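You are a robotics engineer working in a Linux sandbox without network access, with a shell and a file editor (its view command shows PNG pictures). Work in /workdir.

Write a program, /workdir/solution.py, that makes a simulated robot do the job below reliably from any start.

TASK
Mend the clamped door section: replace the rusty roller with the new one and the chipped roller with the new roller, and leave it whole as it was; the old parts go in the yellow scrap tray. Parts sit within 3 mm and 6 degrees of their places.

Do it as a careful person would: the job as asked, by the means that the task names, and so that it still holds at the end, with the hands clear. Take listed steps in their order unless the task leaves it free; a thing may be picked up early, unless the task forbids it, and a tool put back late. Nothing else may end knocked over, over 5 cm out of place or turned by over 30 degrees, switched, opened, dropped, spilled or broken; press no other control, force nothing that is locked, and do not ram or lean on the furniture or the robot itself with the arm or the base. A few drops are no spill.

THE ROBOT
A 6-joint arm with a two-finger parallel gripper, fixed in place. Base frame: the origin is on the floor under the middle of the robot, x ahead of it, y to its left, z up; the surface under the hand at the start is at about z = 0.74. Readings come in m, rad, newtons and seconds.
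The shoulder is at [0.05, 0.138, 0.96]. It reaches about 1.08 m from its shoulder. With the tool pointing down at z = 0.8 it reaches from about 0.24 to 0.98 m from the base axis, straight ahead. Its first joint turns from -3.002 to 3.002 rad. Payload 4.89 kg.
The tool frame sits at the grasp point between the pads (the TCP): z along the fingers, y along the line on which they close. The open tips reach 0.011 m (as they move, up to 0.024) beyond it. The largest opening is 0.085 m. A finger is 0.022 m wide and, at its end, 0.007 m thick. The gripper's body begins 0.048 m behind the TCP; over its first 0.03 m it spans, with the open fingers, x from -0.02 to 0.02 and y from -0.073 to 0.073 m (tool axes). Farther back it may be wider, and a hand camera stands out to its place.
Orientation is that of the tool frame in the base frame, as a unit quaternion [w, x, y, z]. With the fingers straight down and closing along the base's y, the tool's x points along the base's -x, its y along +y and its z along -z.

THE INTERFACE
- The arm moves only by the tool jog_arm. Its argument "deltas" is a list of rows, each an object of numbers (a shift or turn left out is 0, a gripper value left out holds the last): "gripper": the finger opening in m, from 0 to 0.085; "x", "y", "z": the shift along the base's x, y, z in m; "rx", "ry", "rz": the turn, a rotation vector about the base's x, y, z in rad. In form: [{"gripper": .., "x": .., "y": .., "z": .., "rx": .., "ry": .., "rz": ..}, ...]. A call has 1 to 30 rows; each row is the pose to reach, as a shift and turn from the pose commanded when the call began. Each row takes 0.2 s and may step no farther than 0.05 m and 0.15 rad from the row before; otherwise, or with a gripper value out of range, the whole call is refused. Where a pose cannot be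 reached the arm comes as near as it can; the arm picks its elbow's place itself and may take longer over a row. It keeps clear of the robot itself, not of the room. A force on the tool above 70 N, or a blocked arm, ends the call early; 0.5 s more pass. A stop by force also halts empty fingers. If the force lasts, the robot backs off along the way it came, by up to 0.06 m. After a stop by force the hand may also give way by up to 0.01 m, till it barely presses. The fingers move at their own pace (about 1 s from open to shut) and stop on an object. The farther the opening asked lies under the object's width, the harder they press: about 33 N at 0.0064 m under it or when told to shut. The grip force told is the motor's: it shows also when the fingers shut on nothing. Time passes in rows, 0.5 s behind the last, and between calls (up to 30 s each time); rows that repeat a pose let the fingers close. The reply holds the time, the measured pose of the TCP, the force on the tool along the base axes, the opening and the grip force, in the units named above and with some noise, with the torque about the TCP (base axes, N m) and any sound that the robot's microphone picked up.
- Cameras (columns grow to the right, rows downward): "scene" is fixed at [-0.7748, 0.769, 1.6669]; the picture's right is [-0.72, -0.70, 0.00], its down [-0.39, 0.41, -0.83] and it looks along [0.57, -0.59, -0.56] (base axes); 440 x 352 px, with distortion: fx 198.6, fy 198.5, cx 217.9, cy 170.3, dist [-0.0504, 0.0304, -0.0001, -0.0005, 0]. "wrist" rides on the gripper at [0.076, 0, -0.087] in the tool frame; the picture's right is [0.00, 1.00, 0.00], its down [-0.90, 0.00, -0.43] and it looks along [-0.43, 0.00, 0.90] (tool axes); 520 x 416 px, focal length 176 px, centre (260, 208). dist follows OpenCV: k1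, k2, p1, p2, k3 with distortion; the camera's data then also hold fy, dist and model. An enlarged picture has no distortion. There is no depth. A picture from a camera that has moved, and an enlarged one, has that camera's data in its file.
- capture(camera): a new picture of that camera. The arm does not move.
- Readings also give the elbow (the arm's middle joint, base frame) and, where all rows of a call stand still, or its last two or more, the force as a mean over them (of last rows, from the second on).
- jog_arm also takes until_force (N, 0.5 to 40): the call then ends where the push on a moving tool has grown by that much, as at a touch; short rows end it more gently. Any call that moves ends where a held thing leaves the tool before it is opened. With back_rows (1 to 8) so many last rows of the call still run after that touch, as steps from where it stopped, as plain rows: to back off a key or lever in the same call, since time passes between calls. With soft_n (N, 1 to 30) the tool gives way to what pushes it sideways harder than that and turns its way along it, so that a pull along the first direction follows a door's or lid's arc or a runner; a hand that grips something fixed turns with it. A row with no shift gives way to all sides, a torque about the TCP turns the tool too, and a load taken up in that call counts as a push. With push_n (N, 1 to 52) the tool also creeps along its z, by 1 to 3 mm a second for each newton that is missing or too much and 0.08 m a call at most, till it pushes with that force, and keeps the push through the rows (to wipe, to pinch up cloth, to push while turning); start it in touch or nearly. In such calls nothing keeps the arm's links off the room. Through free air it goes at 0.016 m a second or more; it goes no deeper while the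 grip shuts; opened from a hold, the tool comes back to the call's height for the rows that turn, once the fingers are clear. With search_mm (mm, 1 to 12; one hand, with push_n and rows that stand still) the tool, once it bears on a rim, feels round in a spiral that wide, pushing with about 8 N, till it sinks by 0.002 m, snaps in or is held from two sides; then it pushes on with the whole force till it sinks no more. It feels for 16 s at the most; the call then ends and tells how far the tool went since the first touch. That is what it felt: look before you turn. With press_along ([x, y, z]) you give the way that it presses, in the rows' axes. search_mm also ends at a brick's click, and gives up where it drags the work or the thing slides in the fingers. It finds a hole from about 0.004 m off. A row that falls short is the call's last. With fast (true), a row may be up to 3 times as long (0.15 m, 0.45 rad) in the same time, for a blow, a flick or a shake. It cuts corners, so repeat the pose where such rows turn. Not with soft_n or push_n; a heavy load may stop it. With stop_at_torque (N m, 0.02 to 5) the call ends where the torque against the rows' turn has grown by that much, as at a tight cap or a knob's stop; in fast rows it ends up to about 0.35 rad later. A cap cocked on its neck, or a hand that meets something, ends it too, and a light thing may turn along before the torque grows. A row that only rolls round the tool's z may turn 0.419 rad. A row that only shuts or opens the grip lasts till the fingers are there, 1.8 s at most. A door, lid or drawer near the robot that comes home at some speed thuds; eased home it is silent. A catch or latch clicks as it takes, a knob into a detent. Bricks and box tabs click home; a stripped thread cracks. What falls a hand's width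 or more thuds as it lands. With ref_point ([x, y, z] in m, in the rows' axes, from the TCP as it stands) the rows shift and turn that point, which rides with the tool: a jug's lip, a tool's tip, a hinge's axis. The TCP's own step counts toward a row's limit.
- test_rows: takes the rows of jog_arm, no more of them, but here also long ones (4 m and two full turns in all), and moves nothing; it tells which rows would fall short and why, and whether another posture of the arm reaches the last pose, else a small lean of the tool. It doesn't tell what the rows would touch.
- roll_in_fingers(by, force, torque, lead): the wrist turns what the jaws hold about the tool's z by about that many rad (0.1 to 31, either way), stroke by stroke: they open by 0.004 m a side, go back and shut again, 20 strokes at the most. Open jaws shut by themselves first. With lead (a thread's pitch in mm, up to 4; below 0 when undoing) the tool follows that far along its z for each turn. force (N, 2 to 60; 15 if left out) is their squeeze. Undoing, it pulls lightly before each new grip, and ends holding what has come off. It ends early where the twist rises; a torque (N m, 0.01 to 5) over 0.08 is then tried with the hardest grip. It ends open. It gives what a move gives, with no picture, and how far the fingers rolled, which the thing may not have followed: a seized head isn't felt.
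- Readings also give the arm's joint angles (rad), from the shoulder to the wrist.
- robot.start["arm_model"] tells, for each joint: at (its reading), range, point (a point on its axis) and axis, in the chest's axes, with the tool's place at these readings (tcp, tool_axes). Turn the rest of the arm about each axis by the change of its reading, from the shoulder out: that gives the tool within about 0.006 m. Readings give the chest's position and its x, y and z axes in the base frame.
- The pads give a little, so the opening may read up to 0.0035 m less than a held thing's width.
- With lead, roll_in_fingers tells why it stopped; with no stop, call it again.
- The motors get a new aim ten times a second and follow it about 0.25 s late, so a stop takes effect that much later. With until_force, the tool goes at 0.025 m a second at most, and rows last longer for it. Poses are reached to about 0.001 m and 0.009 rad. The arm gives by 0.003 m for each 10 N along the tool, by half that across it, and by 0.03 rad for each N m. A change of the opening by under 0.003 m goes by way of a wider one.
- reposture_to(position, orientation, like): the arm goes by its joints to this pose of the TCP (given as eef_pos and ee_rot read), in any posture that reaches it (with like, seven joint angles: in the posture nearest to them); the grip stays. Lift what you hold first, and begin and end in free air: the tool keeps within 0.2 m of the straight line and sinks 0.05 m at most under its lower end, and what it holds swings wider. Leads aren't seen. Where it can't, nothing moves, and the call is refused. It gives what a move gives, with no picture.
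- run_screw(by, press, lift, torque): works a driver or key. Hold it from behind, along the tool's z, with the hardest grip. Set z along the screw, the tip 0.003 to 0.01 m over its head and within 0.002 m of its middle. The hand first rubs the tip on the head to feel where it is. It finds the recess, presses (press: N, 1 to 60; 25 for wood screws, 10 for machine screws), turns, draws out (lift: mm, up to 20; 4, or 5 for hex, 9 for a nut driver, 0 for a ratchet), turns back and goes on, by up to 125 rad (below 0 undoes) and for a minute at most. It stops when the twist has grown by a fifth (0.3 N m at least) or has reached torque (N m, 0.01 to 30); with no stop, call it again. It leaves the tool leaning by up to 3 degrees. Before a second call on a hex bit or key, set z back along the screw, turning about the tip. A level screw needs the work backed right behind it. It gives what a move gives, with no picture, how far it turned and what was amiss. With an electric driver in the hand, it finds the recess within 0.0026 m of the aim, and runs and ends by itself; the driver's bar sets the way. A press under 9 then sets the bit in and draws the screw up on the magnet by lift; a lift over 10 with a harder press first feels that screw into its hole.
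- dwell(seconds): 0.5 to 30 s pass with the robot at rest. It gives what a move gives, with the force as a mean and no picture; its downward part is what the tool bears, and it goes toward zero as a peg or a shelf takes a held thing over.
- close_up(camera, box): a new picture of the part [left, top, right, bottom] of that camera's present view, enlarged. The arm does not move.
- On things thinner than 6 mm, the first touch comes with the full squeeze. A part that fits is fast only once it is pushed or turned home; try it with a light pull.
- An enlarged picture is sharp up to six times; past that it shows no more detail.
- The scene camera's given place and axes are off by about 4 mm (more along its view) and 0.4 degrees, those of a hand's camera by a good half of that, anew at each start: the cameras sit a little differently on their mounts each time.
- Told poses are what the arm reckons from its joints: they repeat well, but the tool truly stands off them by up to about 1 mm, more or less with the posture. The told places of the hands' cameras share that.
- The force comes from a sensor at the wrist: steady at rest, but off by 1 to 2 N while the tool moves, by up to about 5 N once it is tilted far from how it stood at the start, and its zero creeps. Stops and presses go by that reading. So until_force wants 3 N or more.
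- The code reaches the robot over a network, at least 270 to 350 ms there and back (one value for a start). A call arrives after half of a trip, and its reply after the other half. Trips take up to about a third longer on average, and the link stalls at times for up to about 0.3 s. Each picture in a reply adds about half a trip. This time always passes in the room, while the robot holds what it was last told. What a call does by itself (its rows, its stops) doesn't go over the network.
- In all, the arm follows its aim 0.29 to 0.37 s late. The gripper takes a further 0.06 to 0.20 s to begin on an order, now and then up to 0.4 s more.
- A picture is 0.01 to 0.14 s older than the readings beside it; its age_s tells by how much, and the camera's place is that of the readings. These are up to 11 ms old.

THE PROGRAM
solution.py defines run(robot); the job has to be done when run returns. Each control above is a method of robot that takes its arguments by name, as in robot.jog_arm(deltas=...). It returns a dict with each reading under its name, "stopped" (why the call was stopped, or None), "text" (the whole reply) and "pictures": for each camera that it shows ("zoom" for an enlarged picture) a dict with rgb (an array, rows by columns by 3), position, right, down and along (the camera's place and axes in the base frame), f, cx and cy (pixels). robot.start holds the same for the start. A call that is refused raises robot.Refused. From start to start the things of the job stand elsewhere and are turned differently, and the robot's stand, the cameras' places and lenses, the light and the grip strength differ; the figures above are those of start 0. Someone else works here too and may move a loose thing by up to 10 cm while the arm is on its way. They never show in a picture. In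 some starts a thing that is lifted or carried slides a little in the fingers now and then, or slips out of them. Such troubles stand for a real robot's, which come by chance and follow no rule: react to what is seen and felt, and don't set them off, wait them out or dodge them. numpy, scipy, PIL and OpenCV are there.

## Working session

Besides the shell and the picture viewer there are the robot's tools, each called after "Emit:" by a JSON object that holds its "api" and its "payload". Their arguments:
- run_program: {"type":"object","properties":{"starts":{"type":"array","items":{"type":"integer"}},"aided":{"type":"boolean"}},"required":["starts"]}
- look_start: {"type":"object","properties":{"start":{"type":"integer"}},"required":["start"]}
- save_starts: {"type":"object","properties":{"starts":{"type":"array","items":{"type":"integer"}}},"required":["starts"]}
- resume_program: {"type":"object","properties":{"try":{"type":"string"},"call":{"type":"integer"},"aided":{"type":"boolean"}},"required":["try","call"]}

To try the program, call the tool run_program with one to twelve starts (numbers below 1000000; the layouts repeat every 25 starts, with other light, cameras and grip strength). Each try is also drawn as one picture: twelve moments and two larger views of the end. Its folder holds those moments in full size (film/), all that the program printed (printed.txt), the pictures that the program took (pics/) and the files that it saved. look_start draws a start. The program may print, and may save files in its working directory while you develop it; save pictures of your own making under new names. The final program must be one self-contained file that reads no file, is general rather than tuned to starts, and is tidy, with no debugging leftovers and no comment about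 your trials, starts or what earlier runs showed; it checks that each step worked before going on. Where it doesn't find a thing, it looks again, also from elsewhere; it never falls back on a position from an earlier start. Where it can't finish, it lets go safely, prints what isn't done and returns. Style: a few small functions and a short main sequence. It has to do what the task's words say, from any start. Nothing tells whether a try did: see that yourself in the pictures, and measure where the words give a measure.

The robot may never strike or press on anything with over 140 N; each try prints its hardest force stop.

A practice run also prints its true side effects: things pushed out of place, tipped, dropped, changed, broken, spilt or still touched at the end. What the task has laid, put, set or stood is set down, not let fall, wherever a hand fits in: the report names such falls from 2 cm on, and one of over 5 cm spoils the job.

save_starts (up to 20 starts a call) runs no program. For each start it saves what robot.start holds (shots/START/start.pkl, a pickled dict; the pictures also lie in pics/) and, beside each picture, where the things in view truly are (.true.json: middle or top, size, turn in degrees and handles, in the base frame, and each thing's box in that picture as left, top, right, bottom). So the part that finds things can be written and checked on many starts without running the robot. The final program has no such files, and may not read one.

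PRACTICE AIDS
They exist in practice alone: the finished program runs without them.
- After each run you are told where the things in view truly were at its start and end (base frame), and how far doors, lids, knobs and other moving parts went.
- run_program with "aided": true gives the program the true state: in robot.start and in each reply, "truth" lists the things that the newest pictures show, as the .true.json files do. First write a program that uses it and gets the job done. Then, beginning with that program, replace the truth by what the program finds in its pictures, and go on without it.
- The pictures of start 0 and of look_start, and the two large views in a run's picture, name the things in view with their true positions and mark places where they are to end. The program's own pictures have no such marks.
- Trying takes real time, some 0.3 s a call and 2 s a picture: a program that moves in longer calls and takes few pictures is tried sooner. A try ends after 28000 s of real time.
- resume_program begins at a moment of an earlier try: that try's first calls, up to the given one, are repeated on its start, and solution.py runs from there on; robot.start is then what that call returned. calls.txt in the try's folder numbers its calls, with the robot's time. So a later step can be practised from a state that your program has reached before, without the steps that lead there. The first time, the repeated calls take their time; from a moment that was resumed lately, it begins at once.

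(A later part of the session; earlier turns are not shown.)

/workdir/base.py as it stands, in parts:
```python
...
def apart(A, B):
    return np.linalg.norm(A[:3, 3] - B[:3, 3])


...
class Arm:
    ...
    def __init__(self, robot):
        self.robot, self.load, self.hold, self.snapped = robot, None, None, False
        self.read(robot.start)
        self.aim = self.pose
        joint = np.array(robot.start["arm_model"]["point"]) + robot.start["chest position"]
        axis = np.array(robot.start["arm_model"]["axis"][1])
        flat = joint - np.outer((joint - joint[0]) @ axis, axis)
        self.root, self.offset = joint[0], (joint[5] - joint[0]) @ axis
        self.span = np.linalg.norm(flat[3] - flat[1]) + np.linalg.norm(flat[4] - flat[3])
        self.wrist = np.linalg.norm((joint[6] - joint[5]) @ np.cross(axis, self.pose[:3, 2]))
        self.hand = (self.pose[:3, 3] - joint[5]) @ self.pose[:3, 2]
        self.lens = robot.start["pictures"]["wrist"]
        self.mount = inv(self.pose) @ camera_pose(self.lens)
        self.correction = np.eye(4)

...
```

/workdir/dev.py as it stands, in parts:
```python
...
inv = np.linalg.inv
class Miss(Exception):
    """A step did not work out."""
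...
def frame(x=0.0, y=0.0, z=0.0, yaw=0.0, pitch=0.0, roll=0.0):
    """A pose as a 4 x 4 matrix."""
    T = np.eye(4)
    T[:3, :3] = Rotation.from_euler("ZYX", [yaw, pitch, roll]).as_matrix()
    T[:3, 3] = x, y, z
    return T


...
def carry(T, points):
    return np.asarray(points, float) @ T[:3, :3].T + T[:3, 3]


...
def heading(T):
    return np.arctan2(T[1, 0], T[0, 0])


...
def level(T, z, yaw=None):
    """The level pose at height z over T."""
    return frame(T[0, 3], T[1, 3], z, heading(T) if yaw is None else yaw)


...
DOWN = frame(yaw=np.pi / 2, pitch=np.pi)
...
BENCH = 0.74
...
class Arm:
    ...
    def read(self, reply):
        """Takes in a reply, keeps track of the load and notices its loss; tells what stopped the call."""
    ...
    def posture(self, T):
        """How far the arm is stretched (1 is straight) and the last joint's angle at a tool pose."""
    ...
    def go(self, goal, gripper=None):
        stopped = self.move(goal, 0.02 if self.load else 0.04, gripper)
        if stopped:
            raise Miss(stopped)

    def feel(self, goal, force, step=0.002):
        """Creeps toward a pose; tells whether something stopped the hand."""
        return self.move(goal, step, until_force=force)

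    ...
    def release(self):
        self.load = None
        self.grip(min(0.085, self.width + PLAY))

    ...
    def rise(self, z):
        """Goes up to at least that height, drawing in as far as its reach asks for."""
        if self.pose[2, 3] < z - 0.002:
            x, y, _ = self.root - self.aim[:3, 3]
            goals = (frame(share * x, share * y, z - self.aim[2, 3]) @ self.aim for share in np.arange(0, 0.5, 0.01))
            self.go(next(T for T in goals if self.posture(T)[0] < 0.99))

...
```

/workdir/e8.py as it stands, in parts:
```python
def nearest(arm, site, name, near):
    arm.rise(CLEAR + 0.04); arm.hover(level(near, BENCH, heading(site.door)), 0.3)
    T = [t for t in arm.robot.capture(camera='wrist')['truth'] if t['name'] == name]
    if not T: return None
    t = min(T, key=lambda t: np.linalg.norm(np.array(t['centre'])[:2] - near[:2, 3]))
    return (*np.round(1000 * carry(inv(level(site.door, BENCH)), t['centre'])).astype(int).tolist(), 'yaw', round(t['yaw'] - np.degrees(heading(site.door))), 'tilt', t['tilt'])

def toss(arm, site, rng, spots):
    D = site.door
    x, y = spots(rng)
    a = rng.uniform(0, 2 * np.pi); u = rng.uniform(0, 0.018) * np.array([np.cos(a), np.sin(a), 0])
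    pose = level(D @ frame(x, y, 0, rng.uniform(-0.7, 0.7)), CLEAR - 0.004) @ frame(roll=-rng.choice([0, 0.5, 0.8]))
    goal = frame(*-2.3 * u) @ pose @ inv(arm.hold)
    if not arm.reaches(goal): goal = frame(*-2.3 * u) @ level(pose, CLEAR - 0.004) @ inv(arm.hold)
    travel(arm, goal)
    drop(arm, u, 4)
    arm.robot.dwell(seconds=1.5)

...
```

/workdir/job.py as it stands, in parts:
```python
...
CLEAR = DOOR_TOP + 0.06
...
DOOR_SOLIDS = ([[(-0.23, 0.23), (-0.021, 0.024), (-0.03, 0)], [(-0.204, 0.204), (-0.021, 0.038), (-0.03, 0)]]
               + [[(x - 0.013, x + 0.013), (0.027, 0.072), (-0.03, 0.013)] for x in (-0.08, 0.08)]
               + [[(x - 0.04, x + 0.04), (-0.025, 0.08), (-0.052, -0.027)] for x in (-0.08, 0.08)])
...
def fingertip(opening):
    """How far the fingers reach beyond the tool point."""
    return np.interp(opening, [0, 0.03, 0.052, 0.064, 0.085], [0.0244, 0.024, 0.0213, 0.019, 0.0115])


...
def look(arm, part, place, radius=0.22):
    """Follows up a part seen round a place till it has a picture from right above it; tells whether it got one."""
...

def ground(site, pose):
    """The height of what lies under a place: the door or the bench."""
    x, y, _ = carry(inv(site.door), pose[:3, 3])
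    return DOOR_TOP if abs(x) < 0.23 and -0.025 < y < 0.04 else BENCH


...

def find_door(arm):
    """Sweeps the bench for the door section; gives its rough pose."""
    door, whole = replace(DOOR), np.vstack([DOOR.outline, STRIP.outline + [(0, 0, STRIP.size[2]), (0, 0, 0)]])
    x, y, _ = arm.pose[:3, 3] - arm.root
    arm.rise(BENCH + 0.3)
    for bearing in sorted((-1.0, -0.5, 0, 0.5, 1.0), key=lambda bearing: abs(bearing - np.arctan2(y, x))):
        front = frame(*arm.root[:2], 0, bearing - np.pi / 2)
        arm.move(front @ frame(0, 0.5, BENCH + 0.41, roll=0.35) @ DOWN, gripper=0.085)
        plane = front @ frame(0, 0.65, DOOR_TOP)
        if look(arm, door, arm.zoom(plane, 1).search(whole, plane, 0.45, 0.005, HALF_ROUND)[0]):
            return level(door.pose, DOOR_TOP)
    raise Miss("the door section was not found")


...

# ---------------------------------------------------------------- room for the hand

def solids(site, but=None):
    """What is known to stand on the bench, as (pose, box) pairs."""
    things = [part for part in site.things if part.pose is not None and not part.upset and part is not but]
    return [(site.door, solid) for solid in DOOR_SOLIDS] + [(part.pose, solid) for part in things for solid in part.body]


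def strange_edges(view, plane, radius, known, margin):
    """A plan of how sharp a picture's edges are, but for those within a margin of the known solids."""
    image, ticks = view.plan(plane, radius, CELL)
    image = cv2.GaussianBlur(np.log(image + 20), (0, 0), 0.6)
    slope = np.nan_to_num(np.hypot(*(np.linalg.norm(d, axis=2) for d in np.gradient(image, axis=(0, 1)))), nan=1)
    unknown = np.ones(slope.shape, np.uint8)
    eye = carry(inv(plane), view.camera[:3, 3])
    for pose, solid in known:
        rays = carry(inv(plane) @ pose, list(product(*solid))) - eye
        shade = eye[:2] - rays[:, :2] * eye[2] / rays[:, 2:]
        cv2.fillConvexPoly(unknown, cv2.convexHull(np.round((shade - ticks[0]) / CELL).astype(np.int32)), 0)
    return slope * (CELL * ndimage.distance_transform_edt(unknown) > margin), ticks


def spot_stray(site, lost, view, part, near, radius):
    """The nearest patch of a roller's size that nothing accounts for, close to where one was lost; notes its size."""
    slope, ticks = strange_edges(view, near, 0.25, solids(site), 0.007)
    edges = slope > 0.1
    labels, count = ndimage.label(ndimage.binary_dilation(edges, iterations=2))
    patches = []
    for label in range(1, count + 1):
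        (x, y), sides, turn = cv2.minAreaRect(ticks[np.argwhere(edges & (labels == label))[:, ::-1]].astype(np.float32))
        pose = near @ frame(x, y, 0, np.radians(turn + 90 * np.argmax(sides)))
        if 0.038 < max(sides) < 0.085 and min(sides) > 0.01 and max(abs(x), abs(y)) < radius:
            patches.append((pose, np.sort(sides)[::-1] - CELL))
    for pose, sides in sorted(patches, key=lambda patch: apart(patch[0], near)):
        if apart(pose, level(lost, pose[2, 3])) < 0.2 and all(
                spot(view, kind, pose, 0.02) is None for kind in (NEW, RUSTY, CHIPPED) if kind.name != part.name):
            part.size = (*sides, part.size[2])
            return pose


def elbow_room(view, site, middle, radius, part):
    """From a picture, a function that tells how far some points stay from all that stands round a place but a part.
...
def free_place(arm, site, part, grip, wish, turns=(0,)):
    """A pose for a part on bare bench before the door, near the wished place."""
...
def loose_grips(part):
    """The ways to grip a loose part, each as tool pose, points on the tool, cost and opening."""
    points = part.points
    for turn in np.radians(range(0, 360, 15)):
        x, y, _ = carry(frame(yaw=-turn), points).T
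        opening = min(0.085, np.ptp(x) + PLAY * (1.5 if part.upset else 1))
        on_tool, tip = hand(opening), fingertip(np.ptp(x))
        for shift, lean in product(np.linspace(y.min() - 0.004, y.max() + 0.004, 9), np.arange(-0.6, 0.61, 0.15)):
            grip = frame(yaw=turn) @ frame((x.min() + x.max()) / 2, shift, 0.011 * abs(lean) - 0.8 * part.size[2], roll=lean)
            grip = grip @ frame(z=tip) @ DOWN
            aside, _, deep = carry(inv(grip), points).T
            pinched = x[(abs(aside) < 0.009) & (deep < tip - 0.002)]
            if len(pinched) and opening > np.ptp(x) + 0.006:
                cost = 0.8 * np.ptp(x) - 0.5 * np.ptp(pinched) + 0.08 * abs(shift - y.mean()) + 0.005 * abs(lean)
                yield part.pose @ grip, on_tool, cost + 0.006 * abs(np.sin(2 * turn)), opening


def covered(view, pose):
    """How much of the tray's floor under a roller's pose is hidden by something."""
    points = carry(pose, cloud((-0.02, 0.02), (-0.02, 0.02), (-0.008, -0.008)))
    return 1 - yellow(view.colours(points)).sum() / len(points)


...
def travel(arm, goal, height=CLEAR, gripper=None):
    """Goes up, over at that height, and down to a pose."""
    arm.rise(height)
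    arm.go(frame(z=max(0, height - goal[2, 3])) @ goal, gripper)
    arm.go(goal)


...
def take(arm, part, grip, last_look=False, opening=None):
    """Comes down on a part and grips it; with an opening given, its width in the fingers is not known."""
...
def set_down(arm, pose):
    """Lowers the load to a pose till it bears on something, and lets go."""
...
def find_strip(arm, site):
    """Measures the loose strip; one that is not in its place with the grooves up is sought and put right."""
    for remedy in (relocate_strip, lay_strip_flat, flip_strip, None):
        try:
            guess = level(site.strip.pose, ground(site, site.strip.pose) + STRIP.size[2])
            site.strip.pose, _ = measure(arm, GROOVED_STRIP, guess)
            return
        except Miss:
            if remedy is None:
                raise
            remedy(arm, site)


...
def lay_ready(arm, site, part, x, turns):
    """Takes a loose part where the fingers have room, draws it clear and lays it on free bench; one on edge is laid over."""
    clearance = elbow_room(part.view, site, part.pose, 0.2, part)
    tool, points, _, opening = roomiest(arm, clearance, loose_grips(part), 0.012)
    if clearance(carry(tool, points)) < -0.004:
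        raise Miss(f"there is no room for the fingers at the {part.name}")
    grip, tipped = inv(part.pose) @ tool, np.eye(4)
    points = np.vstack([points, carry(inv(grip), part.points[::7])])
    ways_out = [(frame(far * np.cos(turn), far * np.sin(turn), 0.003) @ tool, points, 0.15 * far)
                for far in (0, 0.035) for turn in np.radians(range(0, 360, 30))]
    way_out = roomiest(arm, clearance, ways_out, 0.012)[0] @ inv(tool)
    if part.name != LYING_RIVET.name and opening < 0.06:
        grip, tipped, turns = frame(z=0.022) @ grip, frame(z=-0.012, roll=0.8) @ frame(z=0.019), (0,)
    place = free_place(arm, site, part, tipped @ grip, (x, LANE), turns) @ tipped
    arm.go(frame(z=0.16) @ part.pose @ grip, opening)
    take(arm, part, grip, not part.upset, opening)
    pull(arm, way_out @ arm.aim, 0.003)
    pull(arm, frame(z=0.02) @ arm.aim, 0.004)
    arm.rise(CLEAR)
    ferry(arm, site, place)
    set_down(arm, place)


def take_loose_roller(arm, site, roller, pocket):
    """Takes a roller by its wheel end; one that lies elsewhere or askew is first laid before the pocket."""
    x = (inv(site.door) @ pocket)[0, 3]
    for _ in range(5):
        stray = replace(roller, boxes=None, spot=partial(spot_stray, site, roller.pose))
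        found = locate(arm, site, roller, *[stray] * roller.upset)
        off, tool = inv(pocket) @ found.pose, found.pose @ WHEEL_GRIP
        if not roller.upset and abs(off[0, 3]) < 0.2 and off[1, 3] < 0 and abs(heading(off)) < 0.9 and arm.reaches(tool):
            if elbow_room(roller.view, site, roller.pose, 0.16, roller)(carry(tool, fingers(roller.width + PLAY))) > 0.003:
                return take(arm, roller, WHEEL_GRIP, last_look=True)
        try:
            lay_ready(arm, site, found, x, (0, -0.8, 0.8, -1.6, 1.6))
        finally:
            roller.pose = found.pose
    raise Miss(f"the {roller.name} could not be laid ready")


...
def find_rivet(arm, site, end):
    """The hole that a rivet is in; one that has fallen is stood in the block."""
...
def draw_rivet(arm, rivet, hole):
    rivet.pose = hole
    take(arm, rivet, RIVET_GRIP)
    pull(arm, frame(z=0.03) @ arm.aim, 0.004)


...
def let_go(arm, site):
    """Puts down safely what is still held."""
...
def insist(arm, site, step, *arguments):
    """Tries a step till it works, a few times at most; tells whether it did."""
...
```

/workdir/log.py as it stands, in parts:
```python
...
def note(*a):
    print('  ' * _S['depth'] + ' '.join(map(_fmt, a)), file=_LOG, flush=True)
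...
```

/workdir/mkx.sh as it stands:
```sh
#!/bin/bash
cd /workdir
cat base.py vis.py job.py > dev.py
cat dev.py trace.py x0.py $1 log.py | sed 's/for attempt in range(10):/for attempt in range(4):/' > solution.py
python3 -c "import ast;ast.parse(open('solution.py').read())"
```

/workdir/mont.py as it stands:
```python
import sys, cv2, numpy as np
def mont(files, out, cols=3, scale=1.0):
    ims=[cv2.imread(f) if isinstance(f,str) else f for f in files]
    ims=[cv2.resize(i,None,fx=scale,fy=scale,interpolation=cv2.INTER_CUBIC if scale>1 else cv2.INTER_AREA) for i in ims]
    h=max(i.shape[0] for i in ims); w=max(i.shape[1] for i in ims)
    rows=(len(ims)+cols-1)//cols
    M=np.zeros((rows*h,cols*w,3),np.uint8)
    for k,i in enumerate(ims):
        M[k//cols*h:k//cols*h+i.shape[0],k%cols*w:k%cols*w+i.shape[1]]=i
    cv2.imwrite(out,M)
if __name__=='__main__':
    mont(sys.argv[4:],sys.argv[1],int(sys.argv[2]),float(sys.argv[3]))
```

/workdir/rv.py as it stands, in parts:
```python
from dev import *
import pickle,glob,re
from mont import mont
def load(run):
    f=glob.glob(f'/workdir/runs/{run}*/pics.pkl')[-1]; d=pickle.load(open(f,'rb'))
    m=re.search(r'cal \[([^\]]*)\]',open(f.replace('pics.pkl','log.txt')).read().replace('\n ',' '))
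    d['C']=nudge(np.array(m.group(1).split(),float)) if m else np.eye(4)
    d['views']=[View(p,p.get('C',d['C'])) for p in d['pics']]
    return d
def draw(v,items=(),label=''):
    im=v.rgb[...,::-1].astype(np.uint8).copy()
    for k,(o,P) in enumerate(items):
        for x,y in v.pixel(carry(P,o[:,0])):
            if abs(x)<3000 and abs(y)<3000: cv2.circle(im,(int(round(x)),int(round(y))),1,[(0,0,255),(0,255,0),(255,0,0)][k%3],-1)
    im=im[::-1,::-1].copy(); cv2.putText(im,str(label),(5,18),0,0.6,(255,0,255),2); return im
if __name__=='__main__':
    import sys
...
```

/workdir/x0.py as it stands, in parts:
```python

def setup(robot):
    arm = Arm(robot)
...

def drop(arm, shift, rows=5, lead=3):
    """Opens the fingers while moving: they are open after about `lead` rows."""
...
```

```bash
cd /workdir; awk '/== drop 1/,/== drop 2/' runs/040_start101/log.txt | grep -v "< fit" | cut -c1-170 | head -50; python3 rv.py 040_start101 25 26 28 29 41 42 43 44 45
```

```text
== drop 1
#114 t240 jog 2 (-0.0216 -0.2148 0.8922 y8.7) lean0 F(0.1 -0.1 -0.8) w0.0823  
#115 t242 jog 5 (-0.0253 -0.1915 1.0401 y-0.3) lean0 F(-0.3 0.0 -0.3) w0.0823  
#116 pic24
> let_go
> take_loose_roller new roller(-0.0252 -0.1916 0.8481 y8.7) (-0.1650 -0.0105 0.7870 y-0.0)
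  > locate new roller(-0.0252 -0.1916 0.8481 y8.7) new roller(-0.0252 -0.1916 0.8481 y8.7)
    #117 t243 jog 2 (-0.0251 -0.1915 1.0400 y-0.5) lean0 F(-0.2 0.1 0.2) w0.0823  
    #118 pic25
    < best_fit [(-0.0141 -0.2277 0.7590 y2.3) 0.7359]
    < best_fit [(-0.0667 -0.2227 0.7590 y-0.6) 0.5645]
    < best_fit [(-0.0655 -0.2633 0.7590 y-179.3) 0.2531]
    < best_fit [(-0.1236 -0.2665 0.7590 y-0.3) 0.2772]
    < best_fit [(-0.0647 -0.1816 0.7590 y-176.5) 0.2608]
    < best_fit [(-0.1382 -0.3127 0.7590 y-90.3) 0.2049]
    #119 t246 jog 2 (-0.0139 -0.2274 1.0397 y0.1) lean0 F(-0.5 0.2 -0.2) w0.0823  
    #120 pic26
    < best_fit [(-0.0147 -0.2261 0.7590 y2.7) 0.8507]
    < best_fit [(-0.0680 -0.2235 0.7590 y1.0) 0.7000]
    < best_fit [(0.0380 -0.2195 0.7590 y-176.8) 0.6520]
    < best_fit [(0.0362 -0.2604 0.7590 y-16.0) 0.3243]
    < best_fit [(-0.1248 -0.3182 0.7590 y179.8) 0.2116]
    < best_fit [(-0.0400 -0.3183 0.7590 y-0.1) 0.2162]
  < locate new roller(-0.0147 -0.2261 0.7590 y2.7)
  > lay_ready new roller(-0.0147 -0.2261 0.7590 y2.7) -0.1650 [0 -0.8000 0.8000 -1.6000 1.6000]
    > free_place new roller(-0.0147 -0.2261 0.7590 y2.7) rel[-0.      0.0358  0.0089]lean26 [-0.1650 -0.1300] [0 -0.8000 0.8000 -1.6000 1.6000]
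      #121 t250 jog 4 (-0.0827 -0.1796 1.0388 y0.1) lean0 F(0.1 -0.6 -0.1) w0.0823  
      #122 pic27
    < free_place (-0.2400 -0.1700 0.7590 y-0.0)
    #123 t253 jog 6 (-0.0161 -0.1905 0.9280 y2.6) lean26 F(0.4 -0.1 -0.1) w0.0737  
    > take new roller(-0.0147 -0.2261 0.7590 y2.7) rel[-0.      0.0358  0.0089]lean26 False 0.0730
      #124 t255 jog 3 (-0.0162 -0.1900 0.8522 y2.6) lean26 F(0.7 -0.1 0.1) w0.0737  
      #125 t256 jog 2 (-0.0162 -0.1905 0.8284 y2.6) lean26 F(0.6 -0.2 0.5) w0.0737  
      #126 t262 jog 22 until_force=6 (-0.0165 -0.1904 0.7675 y2.6) lean26 F(1.1 -0.4 0.3) w0.0737  
      #127 t264 jog 3 (-0.0164 -0.1903 0.7675 y2.6) lean26 F(0.9 -0.4 0.3) w0.0000  
    ! take Miss('the new roller is not in the fingers')
  ! lay_ready Miss('the new roller is not in the fingers')
! take_loose_roller Miss('the new roller is not in the fingers')
#128 t266 jog 3 (-0.0164 -0.1903 0.7675 y2.6) lean26 F(1.0 -0.1 0.2) w0.0139  
#129 t268 jog 4 (-0.0163 -0.1906 0.8521 y2.6) lean26 F(0.3 -0.1 -0.9) w0.0139  
> let_go
> take_loose_roller new roller(-0.0147 -0.2261 0.7590 y2.7) (-0.1650 -0.0105 0.7870 y-0.0)
  > locate new roller(-0.0147 -0.2261 0.7590 y2.7) new roller(-0.0147 -0.2261 0.7590 y2.7)
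    #130 t270 jog 2 (-0.0164 -0.1911 0.8917 y2.6) lean26 F(0.4 -0.1 -0.5) w0.0139  
    #131 t272 jog 5 (-0.0151 -0.2253 1.0403 y0.2) lean0 F(0.1 -0.3 -0.6) w0.0139  
    #132 pic28
    < best_fit [(-0.0169 -0.2278 0.7590 y7.5) 0.8016]
    < best_fit [(-0.0650 -0.2377 0.7590 y-82.6) 0.5400]
    < best_fit [(0.0326 -0.2597 0.7590 y-17.8) 0.3713]
    < best_fit [(-0.0407 -0.3181 0.7590 y-0.0) 0.2104]
```

View /workdir/v/m.png

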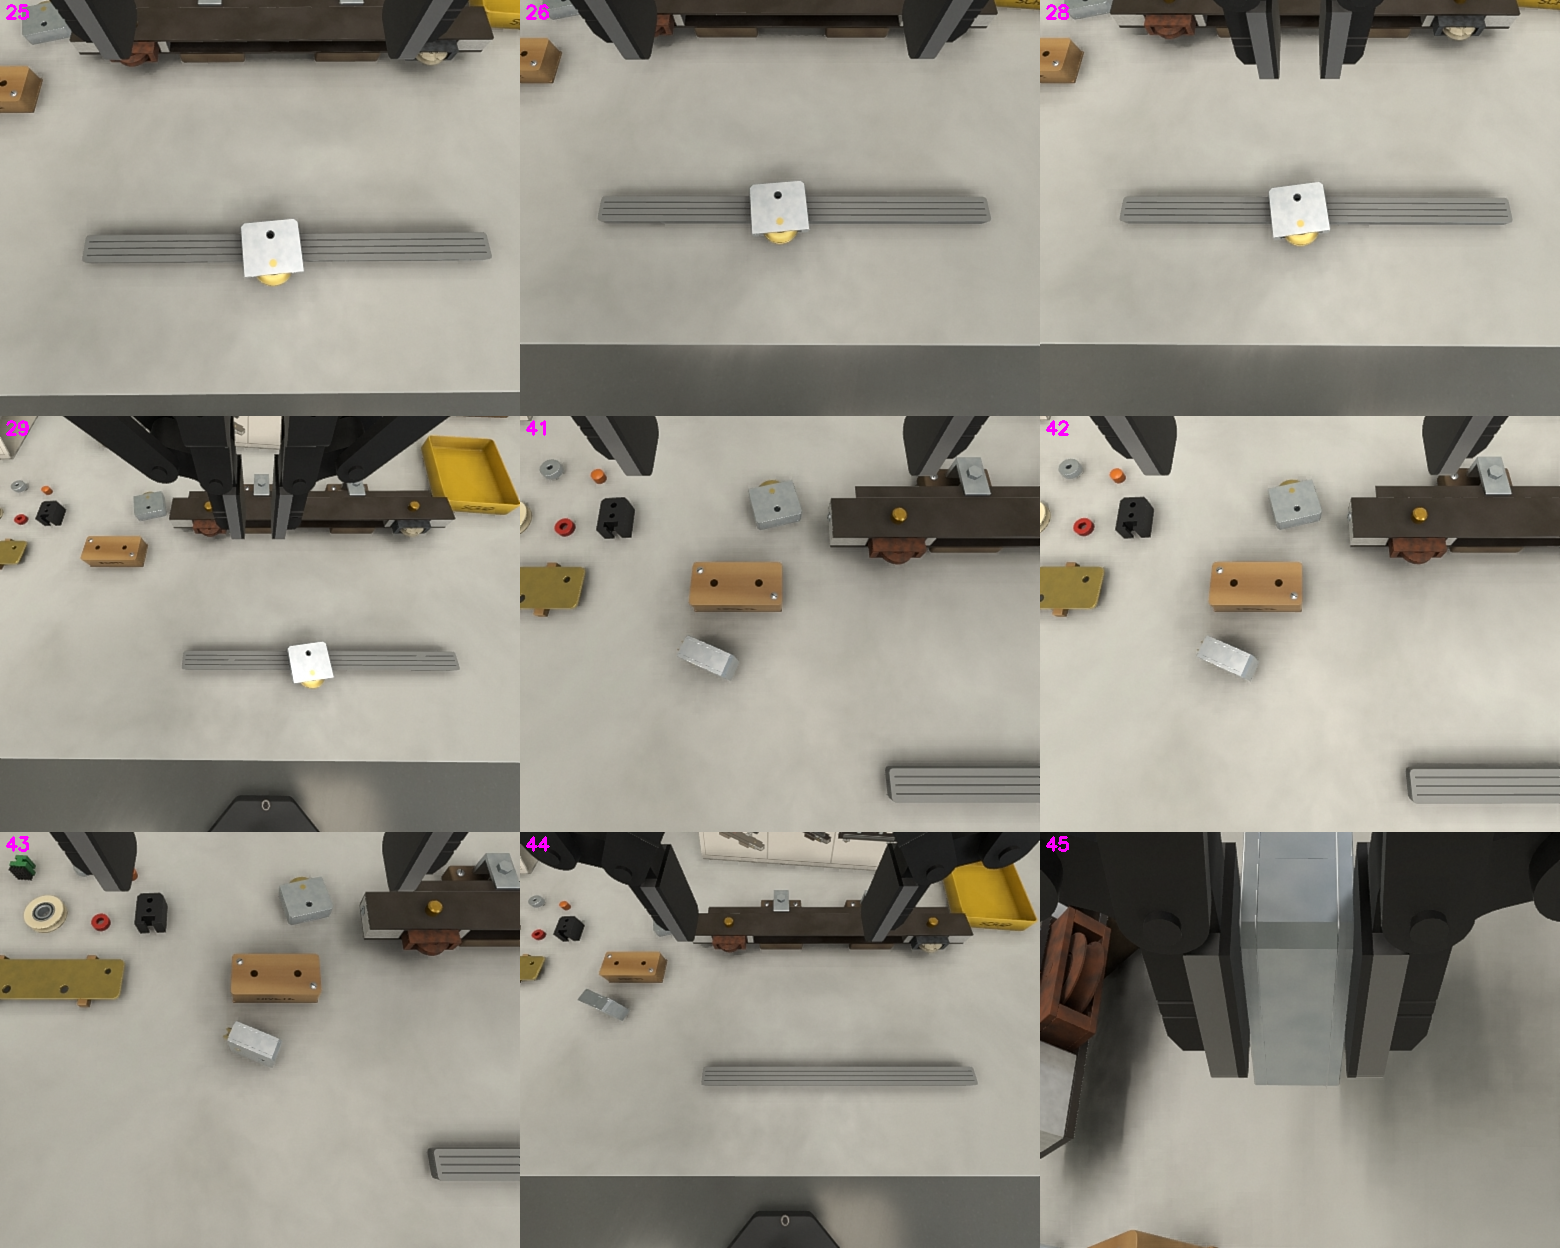

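```bash
cd /workdir && cat > ed.py <<'E'
def sub(s,a,c):
    assert s.count(a)==1,(s.count(a),a); return s.replace(a,c)
def between(s,a,z,c):
    i=s.index(a); k=s.index(z,i); return s[:i]+c+s[k:]
E
python3 - <<'E'
from ed import *
j=open('job.py').read()
j=between(j,'def ground(','def find_door(','''def solids(site, but=None):
    """What is known to stand on the bench, as (pose, box) pairs."""
    things = [part for part in site.things if part.pose is not None and not part.upset and part is not but]
    return [(site.door, solid) for solid in DOOR_SOLIDS] + [(part.pose, solid) for part in things for solid in part.body]


def ground(site, part):
    """The height of what lies under a part's middle."""
    tops = [BENCH]
    for pose, (xs, ys, zs) in solids(site, part):
        x, y, _ = carry(inv(pose), part.pose[:3, 3])
        if xs[0] < x < xs[1] and ys[0] < y < ys[1] and min(np.ptp(xs), np.ptp(ys)) > 0.02:
            tops.append(pose[2, 3] + zs[1])
    return max(tops)


def locate(arm, site, *guises):
    """Looks for a part where it was last, on the door, then all over the bench; gives the guise in which it is found."""
    sought = guises[0]
    last = site.door @ frame(*sought.home) if sought.pose is None else sought.pose
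    x = carry(inv(site.door), last[:3, 3])[0]
    places = [(level(last, BENCH), 0.12 if sought.upset else 0.22), (site.door @ frame(np.clip(x, -0.15, 0.15)), 0.22)]
    if sought.upset and site.block.pose is not None:
        places.append((site.block.pose, 0.05))
    for grid in (product((-0.33, 0, 0.33), (0.12, -0.18)), product((-0.5, -0.17, 0.17, 0.5), (0.2, -0.05))):
        places += [(T, 0.22) for T in sorted((level(site.door @ frame(*xy), BENCH) for xy in grid), key=partial(apart, last))]
    arm.rise(CLEAR + 0.04)
    for (place, radius), part in product(places, guises):
        for _ in range(2):
            if not look(arm, part, level(place, place[2, 3] + part.size[2], heading(site.door)), radius):
                break
            if abs(ground(site, part) - place[2, 3]) < 0.002:
                return part
            place, radius = level(part.pose, ground(site, part)), 0.03
    sought.pose = last
    raise Miss(f"no {sought.name} was found")


''')
i=j.index('def solids(site, but=None):', j.index('room for the hand')); k=j.index('def strange_edges(')
j=j[:i]+j[k:]
j=sub(j,'ground(site, site.strip.pose)','ground(site, site.strip)')
j=between(j,'            pinched = x[','\n\ndef covered','''            bite = np.minimum(0.011 - abs(aside), tip - deep)
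            if bite.max() > 0.002 and opening > np.ptp(x) + 0.006:
                hold = 0.8 * np.ptp(x) - 0.5 * np.ptp(x[bite > 0.002]) + 0.015 * np.exp(-bite.max() / 0.004)
                slant = 0.005 * abs(lean) + 0.006 * abs(np.sin(2 * turn))
                yield part.pose @ grip, on_tool, hold + slant + 0.08 * abs(shift - y.mean()), opening
''')
open('job.py','w').write(j)
y=open('e8.py').read()
open('x0.py','a').write(y[:y.index('def toss')])
open('e8.py','w').write(y[y.index('def toss')-1:])
E
cat > e9.py <<'E'

def again(arm, site, roller, pocket):
    let_go(arm, site); take_loose_roller(arm, site, roller, pocket)

def leave(arm, pose):
    part = arm.load; goal = pose @ inv(arm.hold)
    travel(arm, frame(0, 0, 0.02) @ goal)
    arm.feel(frame(z=-0.015) @ goal, 3, 0.0015)
    arm.release(); arm.grip(0.085)
    arm.go(arm.aim @ frame(z=-0.06)); arm.rise(CLEAR + 0.04)
    part.upset = True

def edge(arm, site, roller, rng, place):
    D = site.door; turn = rng.choice([0, 0, np.pi, np.pi / 2])
    let_go(arm, site); locate(arm, site, roller)
    mid = frame(0, 0, -0.015) @ frame(z=fingertip(0.066)) @ DOWN
    spot_ = free_place(arm, site, replace(roller, boxes=None, size=(0.09, 0.09, 0.019)), mid, (0, -0.13))
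    take(arm, roller, frame(0, 0, -0.015, 0 if abs(heading(inv(D) @ roller.pose)) < 1.57 else np.pi) @ frame(z=fingertip(0.066)) @ DOWN, last_look=True)
    set_down(arm, min((spot_ @ frame(yaw=-turn + e) for e in (np.pi / 2, -np.pi / 2)), key=lambda T: abs(arm.posture(T @ inv(arm.hold))[1])))
    grip = frame(0, 0, -0.005, turn, roll=-0.9) @ frame(z=fingertip(0.08) - 0.001) @ DOWN
    if abs(abs(turn) - np.pi / 2) < 0.1: grip = frame(0, -0.0035) @ grip
    take(arm, roller, grip, opening=0.08)
    leave(arm, level(place, BENCH + 0.03) @ frame(pitch=0.3 * (turn == 0) * rng.choice([-1, 1]), roll=1.5) @ frame(yaw=-turn) @ frame(z=0.0095))

def lean(arm, foot, tilt):
    """Wheel end on the bench at foot, the back raised toward +y."""
    leave(arm, level(foot, BENCH + 0.003) @ frame(roll=tilt) @ frame(0, 0.028, 0.019))

def run(robot):
    arm, site = setup(robot); D = site.door
    rng = np.random.default_rng(int(abs(D[0, 3] * 1e6))); U = rng.uniform
    insist(arm, site, park_strip)
    end = site.ends[0]; roller = end.new; py = (inv(D) @ site.parking)[1, 3]
    locate(arm, site, site.tray)
    def under(arm):
        goal = level(D @ frame(U(-0.008, 0.008), -0.06, 0, U(-0.2, 0.2)), BENCH + 0.0205) @ inv(arm.hold)
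        travel(arm, goal); arm.feel(frame(*D[:3, 1] * U(0.03, 0.04)) @ goal, 5); arm.release(); arm.rise(CLEAR); roller.upset = True
    cases = dict(
        foot=lambda: lean(arm, D @ frame(rng.choice([-0.08, 0.08]) + U(-0.02, 0.02), -0.062, 0, U(-0.3, 0.3)), 0.62),
        edge=lambda: edge(arm, site, roller, rng, D @ frame(U(-0.1, 0.1), -0.052, 0, U(-0.5, 0.5))),
        strip=lambda: lean(arm, D @ frame(U(-0.1, 0.1), py - 0.052, 0, U(-0.6, 0.6)), 0.5),
        under=lambda: under(arm),
        block=lambda: lean(arm, site.block.pose @ frame(U(-0.02, 0.02), -0.062, 0, U(-0.3, 0.3)), 0.68),
        edge2=lambda: edge(arm, site, roller, rng, D @ frame(rng.choice([-1, 1]) * U(0.1, 0.2), -0.072, 0, U(-0.7, 0.7))))
    if not insist(arm, site, again, roller, end.pocket): return
    for k in rng.permutation(list(cases)):
        try: cases[k]()
        except Miss as m:
            print('setup', m); let_go(arm, site); arm.release()
        note('== drop', k); n = _S['n']; _S['tag'] = k
        print(k, 'pic', len(_S['pics']), nearest(arm, site, 'new roller', roller.pose))
        roller.pose = frame(*U(-0.06, 0.06, 2)) @ roller.pose
        if not insist(arm, site, again, roller, end.pocket): return
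        print('  calls', _S['n'] - n)
    let_go(arm, site)
E
./mkx.sh e9.py
```

```text
(no output)
```

Emit:
{"api": "run_program", "payload": {"starts": [110,117], "aided": true}}

```text
start 110: the program ran to its end; ended at 985 s after 473 calls; force stops 0; side effects: none; picture: runs/041_start110/film.png
truly, at the start (base frame, m): new roller middle [0.457, 0.899, 0.749], turned -75.0 degrees; new roller middle [0.556, 0.735, 0.749], turned 123.0 degrees; cover strip middle [0.605, 0.576, 0.799], turned -45.0 degrees; rusty roller middle [0.48, 0.686, 0.777], turned -45.0 degrees; chipped roller middle [0.714, 0.452, 0.777], turned -45.0 degrees; yellow scrap tray top [0.848, 0.319, 0.744], turned -40.0 degrees
truly, at the end (base frame, m): new roller middle [0.385, 0.611, 0.749], turned -46.0 degrees; new roller middle [0.54, 0.567, 0.763], turned 160.0 degrees; push rivet middle [0.488, 0.693, 0.784], turned -45.0 degrees; push rivet middle [0.721, 0.46, 0.784], turned -45.0 degrees; cover strip middle [0.442, 0.414, 0.747], turned -45.0 degrees; rusty roller middle [0.48, 0.686, 0.777], turned -45.0 degrees; chipped roller middle [0.714, 0.452, 0.777], turned -45.0 degrees; yellow scrap tray top [0.848, 0.319, 0.744], turned -40.0 degrees; new roller wheel middle [0.376, 0.601, 0.749], turned to -95.0 degrees (shut 0.0, open 360.0); rusty roller wheel middle [0.471, 0.676, 0.777], turned to 0.0 degrees (shut 0.0, open 360.0); end block middle [0.29, 0.92, 0.752], turned -42.0 degrees; chipped roller wheel middle [0.705, 0.443, 0.777], turned to 1.7 degrees (shut 0.0, open 360.0); spacer ring middle [0.243, 0.957, 0.744], turned -45.0 degrees; axle cap middle [0.308, 0.986, 0.747], turned -45.0 degrees; side plate middle [0.156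, 0.941, 0.751], turned -45.0 degrees; plate rest middle [0.156, 0.941, 0.745], turned -45.0 degrees
truly, parts that move: chipped roller wheel turns from 0 (shut) to 360 (open) degrees: 0 at the start, 0 to 1.7 on the way, 1.7 at the end; rusty roller wheel turns from 0 (shut) to 360 (open) degrees: 0 at the start, 0 to 0 on the way, 0 at the end; new roller wheel turns from 0 (shut) to 360 (open) degrees: 0 at the start, -105 to 0 on the way, -95 at the end; new roller wheel turns from 0 (shut) to 360 (open) degrees: 0 at the start, 0 to 0 on the way, 0 at the end; new roller wheel turns from 0 (shut) to 360 (open) degrees: 0 at the start, 0 to 0 on the way, 0 at the end; new roller wheel turns from 0 (shut) to 360 (open) degrees: -3.2 at the start, -3.2 to -3.2 on the way, -3.2 at the end; new roller wheel turns from 0 (shut) to 360 (open) degrees: -32.9 at the start, -32.9 to -32.9 on the way, -32.9 at the end; new roller wheel turns from 0 (shut) to 360 (open) degrees: -33 at the start, -95 to -33 on the way, -95 at the end
foot pic 20 (59, -48, 9, 'yaw', -7, 'tilt', 0)
  calls 34
strip pic 28 (24, -262, 17, 'yaw', -1, 'tilt', 21)
  calls 36
edge2 pic 41 (133, -72, 26, 'yaw', 23, 'tilt', 90)
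  calls 58
under pic 52 (3, -29, 9, 'yaw', 172, 'tilt', 180)
  calls 61
setup the new roller slipped out of the fingers
block pic 64 (-35, -148, 9, 'yaw', -40, 'tilt', 0)
  calls 55
edge pic 88 (-41, -53, 23, 'yaw', 205, 'tilt', 90)
  calls 34

start 117: the program ran to its end; ended at 564 s after 278 calls; force stops 0; side effects: none; picture: runs/041_start117/film.png
truly, at the start (base frame, m): new roller middle [0.424, 0.759, 0.749], turned 87.0 degrees; new roller middle [0.305, 0.842, 0.749], turned 162.0 degrees; cover strip middle [0.534, 0.506, 0.799], turned -45.0 degrees; rusty roller middle [0.41, 0.615, 0.777], turned -45.0 degrees; chipped roller middle [0.643, 0.382, 0.777], turned -45.0 degrees; yellow scrap tray top [0.804, 0.286, 0.744], turned -45.0 degrees; chipped roller wheel middle [0.633, 0.372, 0.777], turned to 0.0 degrees (shut 0.0, open 360.0); rusty roller wheel middle [0.4, 0.605, 0.777], turned to 0.0 degrees (shut 0.0, open 360.0); yellow scrap tray middle [0.804, 0.286, 0.755], turned -45.0 degrees; leaflet middle [0.729, 0.652, 0.875], turned -37.0 degrees
truly, at the end (base frame, m): new roller middle [0.527, 0.507, 0.749], turned 124.0 degrees; new roller middle [0.305, 0.842, 0.749], turned 162.0 degrees; push rivet middle [0.417, 0.622, 0.784], turned -45.0 degrees; push rivet middle [0.65, 0.389, 0.784], turned -45.0 degrees; cover strip middle [0.371, 0.343, 0.747], turned -45.0 degrees; rusty roller middle [0.41, 0.615, 0.777], turned -45.0 degrees; chipped roller middle [0.643, 0.382, 0.777], turned -45.0 degrees; yellow scrap tray top [0.804, 0.286, 0.744], turned -45.0 degrees; leaflet middle [0.729, 0.652, 0.875], turned -37.0 degrees; new roller wheel middle [0.516, 0.499, 0.749], turned to -171.8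 degrees (shut 0.0, open 360.0); chipped roller wheel middle [0.633, 0.372, 0.777], turned to 0.0 degrees (shut 0.0, open 360.0); rusty roller wheel middle [0.4, 0.605, 0.777], turned to 0.0 degrees (shut 0.0, open 360.0)
truly, parts that move: chipped roller wheel turns from 0 (shut) to 360 (open) degrees: 0 at the start, 0 to 0 on the way, 0 at the end; rusty roller wheel turns from 0 (shut) to 360 (open) degrees: 0 at the start, 0 to 0 on the way, 0 at the end; new roller wheel turns from 0 (shut) to 360 (open) degrees: 0 at the start, -171.8 to 10 on the way, -171.8 at the end; new roller wheel turns from 0 (shut) to 360 (open) degrees: 0 at the start, 0 to 0 on the way, 0 at the end; new roller wheel turns from 0 (shut) to 360 (open) degrees: 0 at the start, 0 to 0 on the way, 0 at the end
edge2 pic 25 (-197, -74, 30, 'yaw', -24, 'tilt', 90)
  calls 87
under pic 41 (-4, -20, 9, 'yaw', 172, 'tilt', 180)
Miss: the new roller slipped out of the fingers
Miss: the new roller is not in the fingers
Miss: the new roller is not in the fingers
Miss: there is no room for the fingers at the new roller
```

```bash
cd /workdir; cat > lg.sh <<'E'
#!/bin/bash
# lg.sh run from to
awk "/$2/,/$3/" runs/$1/log.txt | grep -v "< fit\|< best_fit" | sed 's/new roller/NR/g; s/  */ /g; s/until_force/uf/' | cut -c1-${W:-130}
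E
chmod +x lg.sh; ./lg.sh 041_start117 "== drop under" "xxx" | grep -v "jog [0-9]* (\|> let_go\|> free\|> locate\|> take_loose\|! lay\|! take_loose" | head -40; echo; ./lg.sh 041_start110 "== drop edge$" xxx | grep -v "jog" | head -12; python3 - <<'E'
from rv import *
a=load('041_start117'); b=load('041_start110')
ims=[draw(a['views'][k],label=k) for k in (42,44,46,48)]+[draw(b['views'][k],label=k) for k in (89,90)]
mont(ims,'v/m.png',3,1)
E
```

```text
== drop under
#209 pic41
 #211 pic42
 #213 pic43
 #215 pic44
 < locate NR(-0.0065 -0.0439 0.7590 y180.0)
 > lay_ready NR(-0.0065 -0.0439 0.7590 y180.0) -0.1650 [0 -0.8000 0.8000 -1.6000 1.6000]
 #217 pic45
 < free_place (-0.2100 -0.1500 0.7590 y-0.0)
 > take NR(-0.0065 -0.0439 0.7590 y180.0) rel[-0. 0.004 0.0031]lean0 False 0.0850
 #221 t467 jog 21 uf=6 (-0.0064 -0.0478 0.7620 y0.1) lean0 F(0.8 -0.1 0.2) w0.0852 
 #223 t471 jog 3 uf=35 (-0.0068 -0.0480 0.7644 y-0.1) lean0 F(0.4 -0.2 -1.5) w0.0528 
 #224 t473 jog 7 uf=35 (-0.0062 -0.0487 0.7798 y-0.4) lean1 F(1.7 -3.3 -14.6) w0.0524 
 #230 pic46
 #232 pic47
 < locate NR(-0.0062 -0.0404 0.7590 y-0.0)
 > lay_ready NR(-0.0062 -0.0404 0.7590 y-0.0) -0.1650 [0 -0.8000 0.8000 -1.6000 1.6000]
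 #234 pic48
 < free_place (-0.1500 -0.1300 0.7590 y-0.0)
 > take NR(-0.0062 -0.0404 0.7590 y-0.0) rel[-0. -0.0097 0.002 ]lean0 False 0.0850
 #238 t499 jog 21 uf=6 (-0.0066 -0.0500 0.7611 y-0.0) lean0 F(0.9 -0.2 0.8) w0.0852 
 ! take Miss('the NR is not in the fingers')
 #244 pic49
 #246 pic50
 < locate NR(-0.0017 -0.0359 0.7590 y-0.0)
 > lay_ready NR(-0.0017 -0.0359 0.7590 y-0.0) -0.1650 [0 -0.8000 0.8000 -1.6000 1.6000]
 #248 pic51
 < free_place (-0.1500 -0.1300 0.7590 y-0.0)
 > take NR(-0.0017 -0.0359 0.7590 y-0.0) rel[-0. -0.01 0.0046]lean0 False 0.0810
 #252 t527 jog 22 uf=6 (-0.0018 -0.0456 0.7638 y-0.0) lean0 F(0.6 -0.1 0.4) w0.0816 
 ! take Miss('the NR is not in the fingers')
 #258 pic52
 #260 pic53
 #262 pic54
 #264 pic55
 #266 pic56
 #268 pic57
 #270 pic58
 #272 pic59
 #274 pic60

== drop edge
#431 pic88
> let_go
> take_loose_roller NR(-0.0506 -0.0282 0.7640 y-154.7) (-0.1650 -0.0105 0.7870 y-0.0)
 > locate NR(-0.0506 -0.0282 0.7640 y-154.7) NR(-0.0506 -0.0282 0.7640 y-154.7)
 #433 pic89
 #435 pic90
 < locate NR(-0.0340 -0.1465 0.7590 y-38.8)
 > lay_ready NR(-0.0340 -0.1465 0.7590 y-38.8) -0.1650 [0 -0.8000 0.8000 -1.6000 1.6000]
 > free_place NR(-0.0340 -0.1465 0.7590 y-38.8) rel[ 0. -0.0052 0.0061]lean0 [-0.1650 -0.1300] [0 -0.8000 0.8000 -1.6000 1.6000]
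 #437 pic91
 < free_place (-0.1800 -0.1300 0.7590 y0.0)
```

View /workdir/v/m.png

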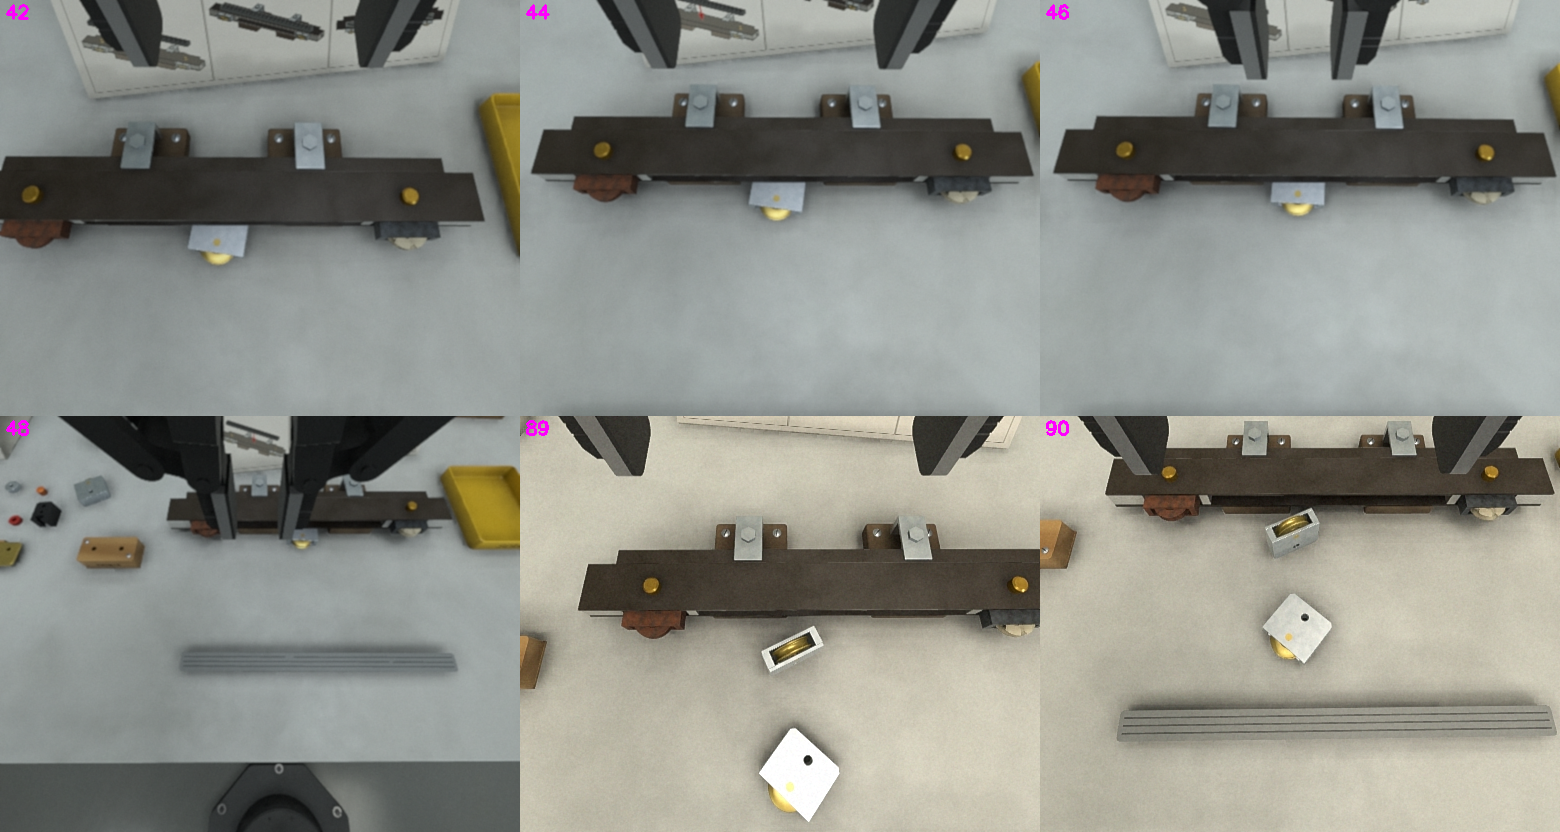

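```bash
cd /workdir && python3 - <<'E'
from ed import *
b=open('base.py').read(); j=open('job.py').read()
b=sub(b,'''                part.upset = True
''','''                part.upset = True
                self.losses.append(part.pose)
''')
b=sub(b,'''        self.robot, self.load, self.hold, self.snapped = robot, None, None, False
''','''        self.robot, self.load, self.hold, self.snapped, self.losses = robot, None, None, False, []
''')
j=sub(j,'''    sought.pose = last
''','''    sought.pose, sought.upset = last, True
''')
j=sub(j,'def spot_stray(site, lost, view','def spot_stray(site, losses, view')
j=sub(j,'''        if apart(pose, level(lost, pose[2, 3])) < 0.2 and all(''','''        if any(apart(pose, level(loss, pose[2, 3])) < 0.2 for loss in losses) and all(''')
j=sub(j,'partial(spot_stray, site, roller.pose))','partial(spot_stray, site, arm.losses + [roller.pose]))')
j=sub(j,'loose_grips(part), 0.012)','loose_grips(part), 0.006 if part.upset else 0.012)')
j=sub(j,'ways_out, 0.012)[0]','ways_out, 0.03 * part.upset)[0]')
open('base.py','w').write(b); open('job.py','w').write(j)
x=open('x0.py').read()
x=sub(x,"part.upset = True","part.upset = True; arm.losses.append(part.pose)")
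open('x0.py','w').write(x)
E
cat > e10.py <<'E'

def run(robot):
    arm, site = setup(robot); D = site.door
    rng = np.random.default_rng(int(abs(D[0, 3] * 1e6))); U = rng.uniform
    insist(arm, site, park_strip)
    end = site.ends[0]
    for k in range(7):
        try:
            draw_rivet(arm, end.rivet, find_rivet(arm, site, end))
            x, y = [(rng.choice([-0.165, 0.165]), U(-0.07, -0.02)), (U(-0.2, 0.2), U(-0.09, -0.05)), (U(-0.32, -0.28), U(-0.1, -0.06))][k % 3 if k < 6 else 0]
            u = D[:3, 1] * rng.choice([-0.018, 0.018]) if k % 3 != 1 else D[:3, 0] * rng.choice([-0.018, 0.018])
            goal = frame(*-2.3 * u) @ level(D @ frame(x, y), CLEAR + 0.015) @ DOWN
            travel(arm, goal, CLEAR + 0.015)
            drop(arm, u, 4)
        except Miss as m: print(m)
        robot.dwell(seconds=2)
        note('== drop', k); n = _S['n']
        print(k, 'pic', len(_S['pics']), nearest(arm, site, 'push rivet', level(end.rivet.pose, BENCH) @ frame(y=-0.03)), end=' ')
        if not insist(arm, site, park_rivet, end): return
        print('calls', _S['n'] - n)
E
sed -i "s/np.array(t\['centre'\])\[:2\] - near\[:2, 3\]))/np.array(t['centre'])[:2] - near[:2, 3]) + (name == 'push rivet' and t['tilt'] == 0))/" x0.py; ./mkx.sh e10.py
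```

```text
(no output)
```

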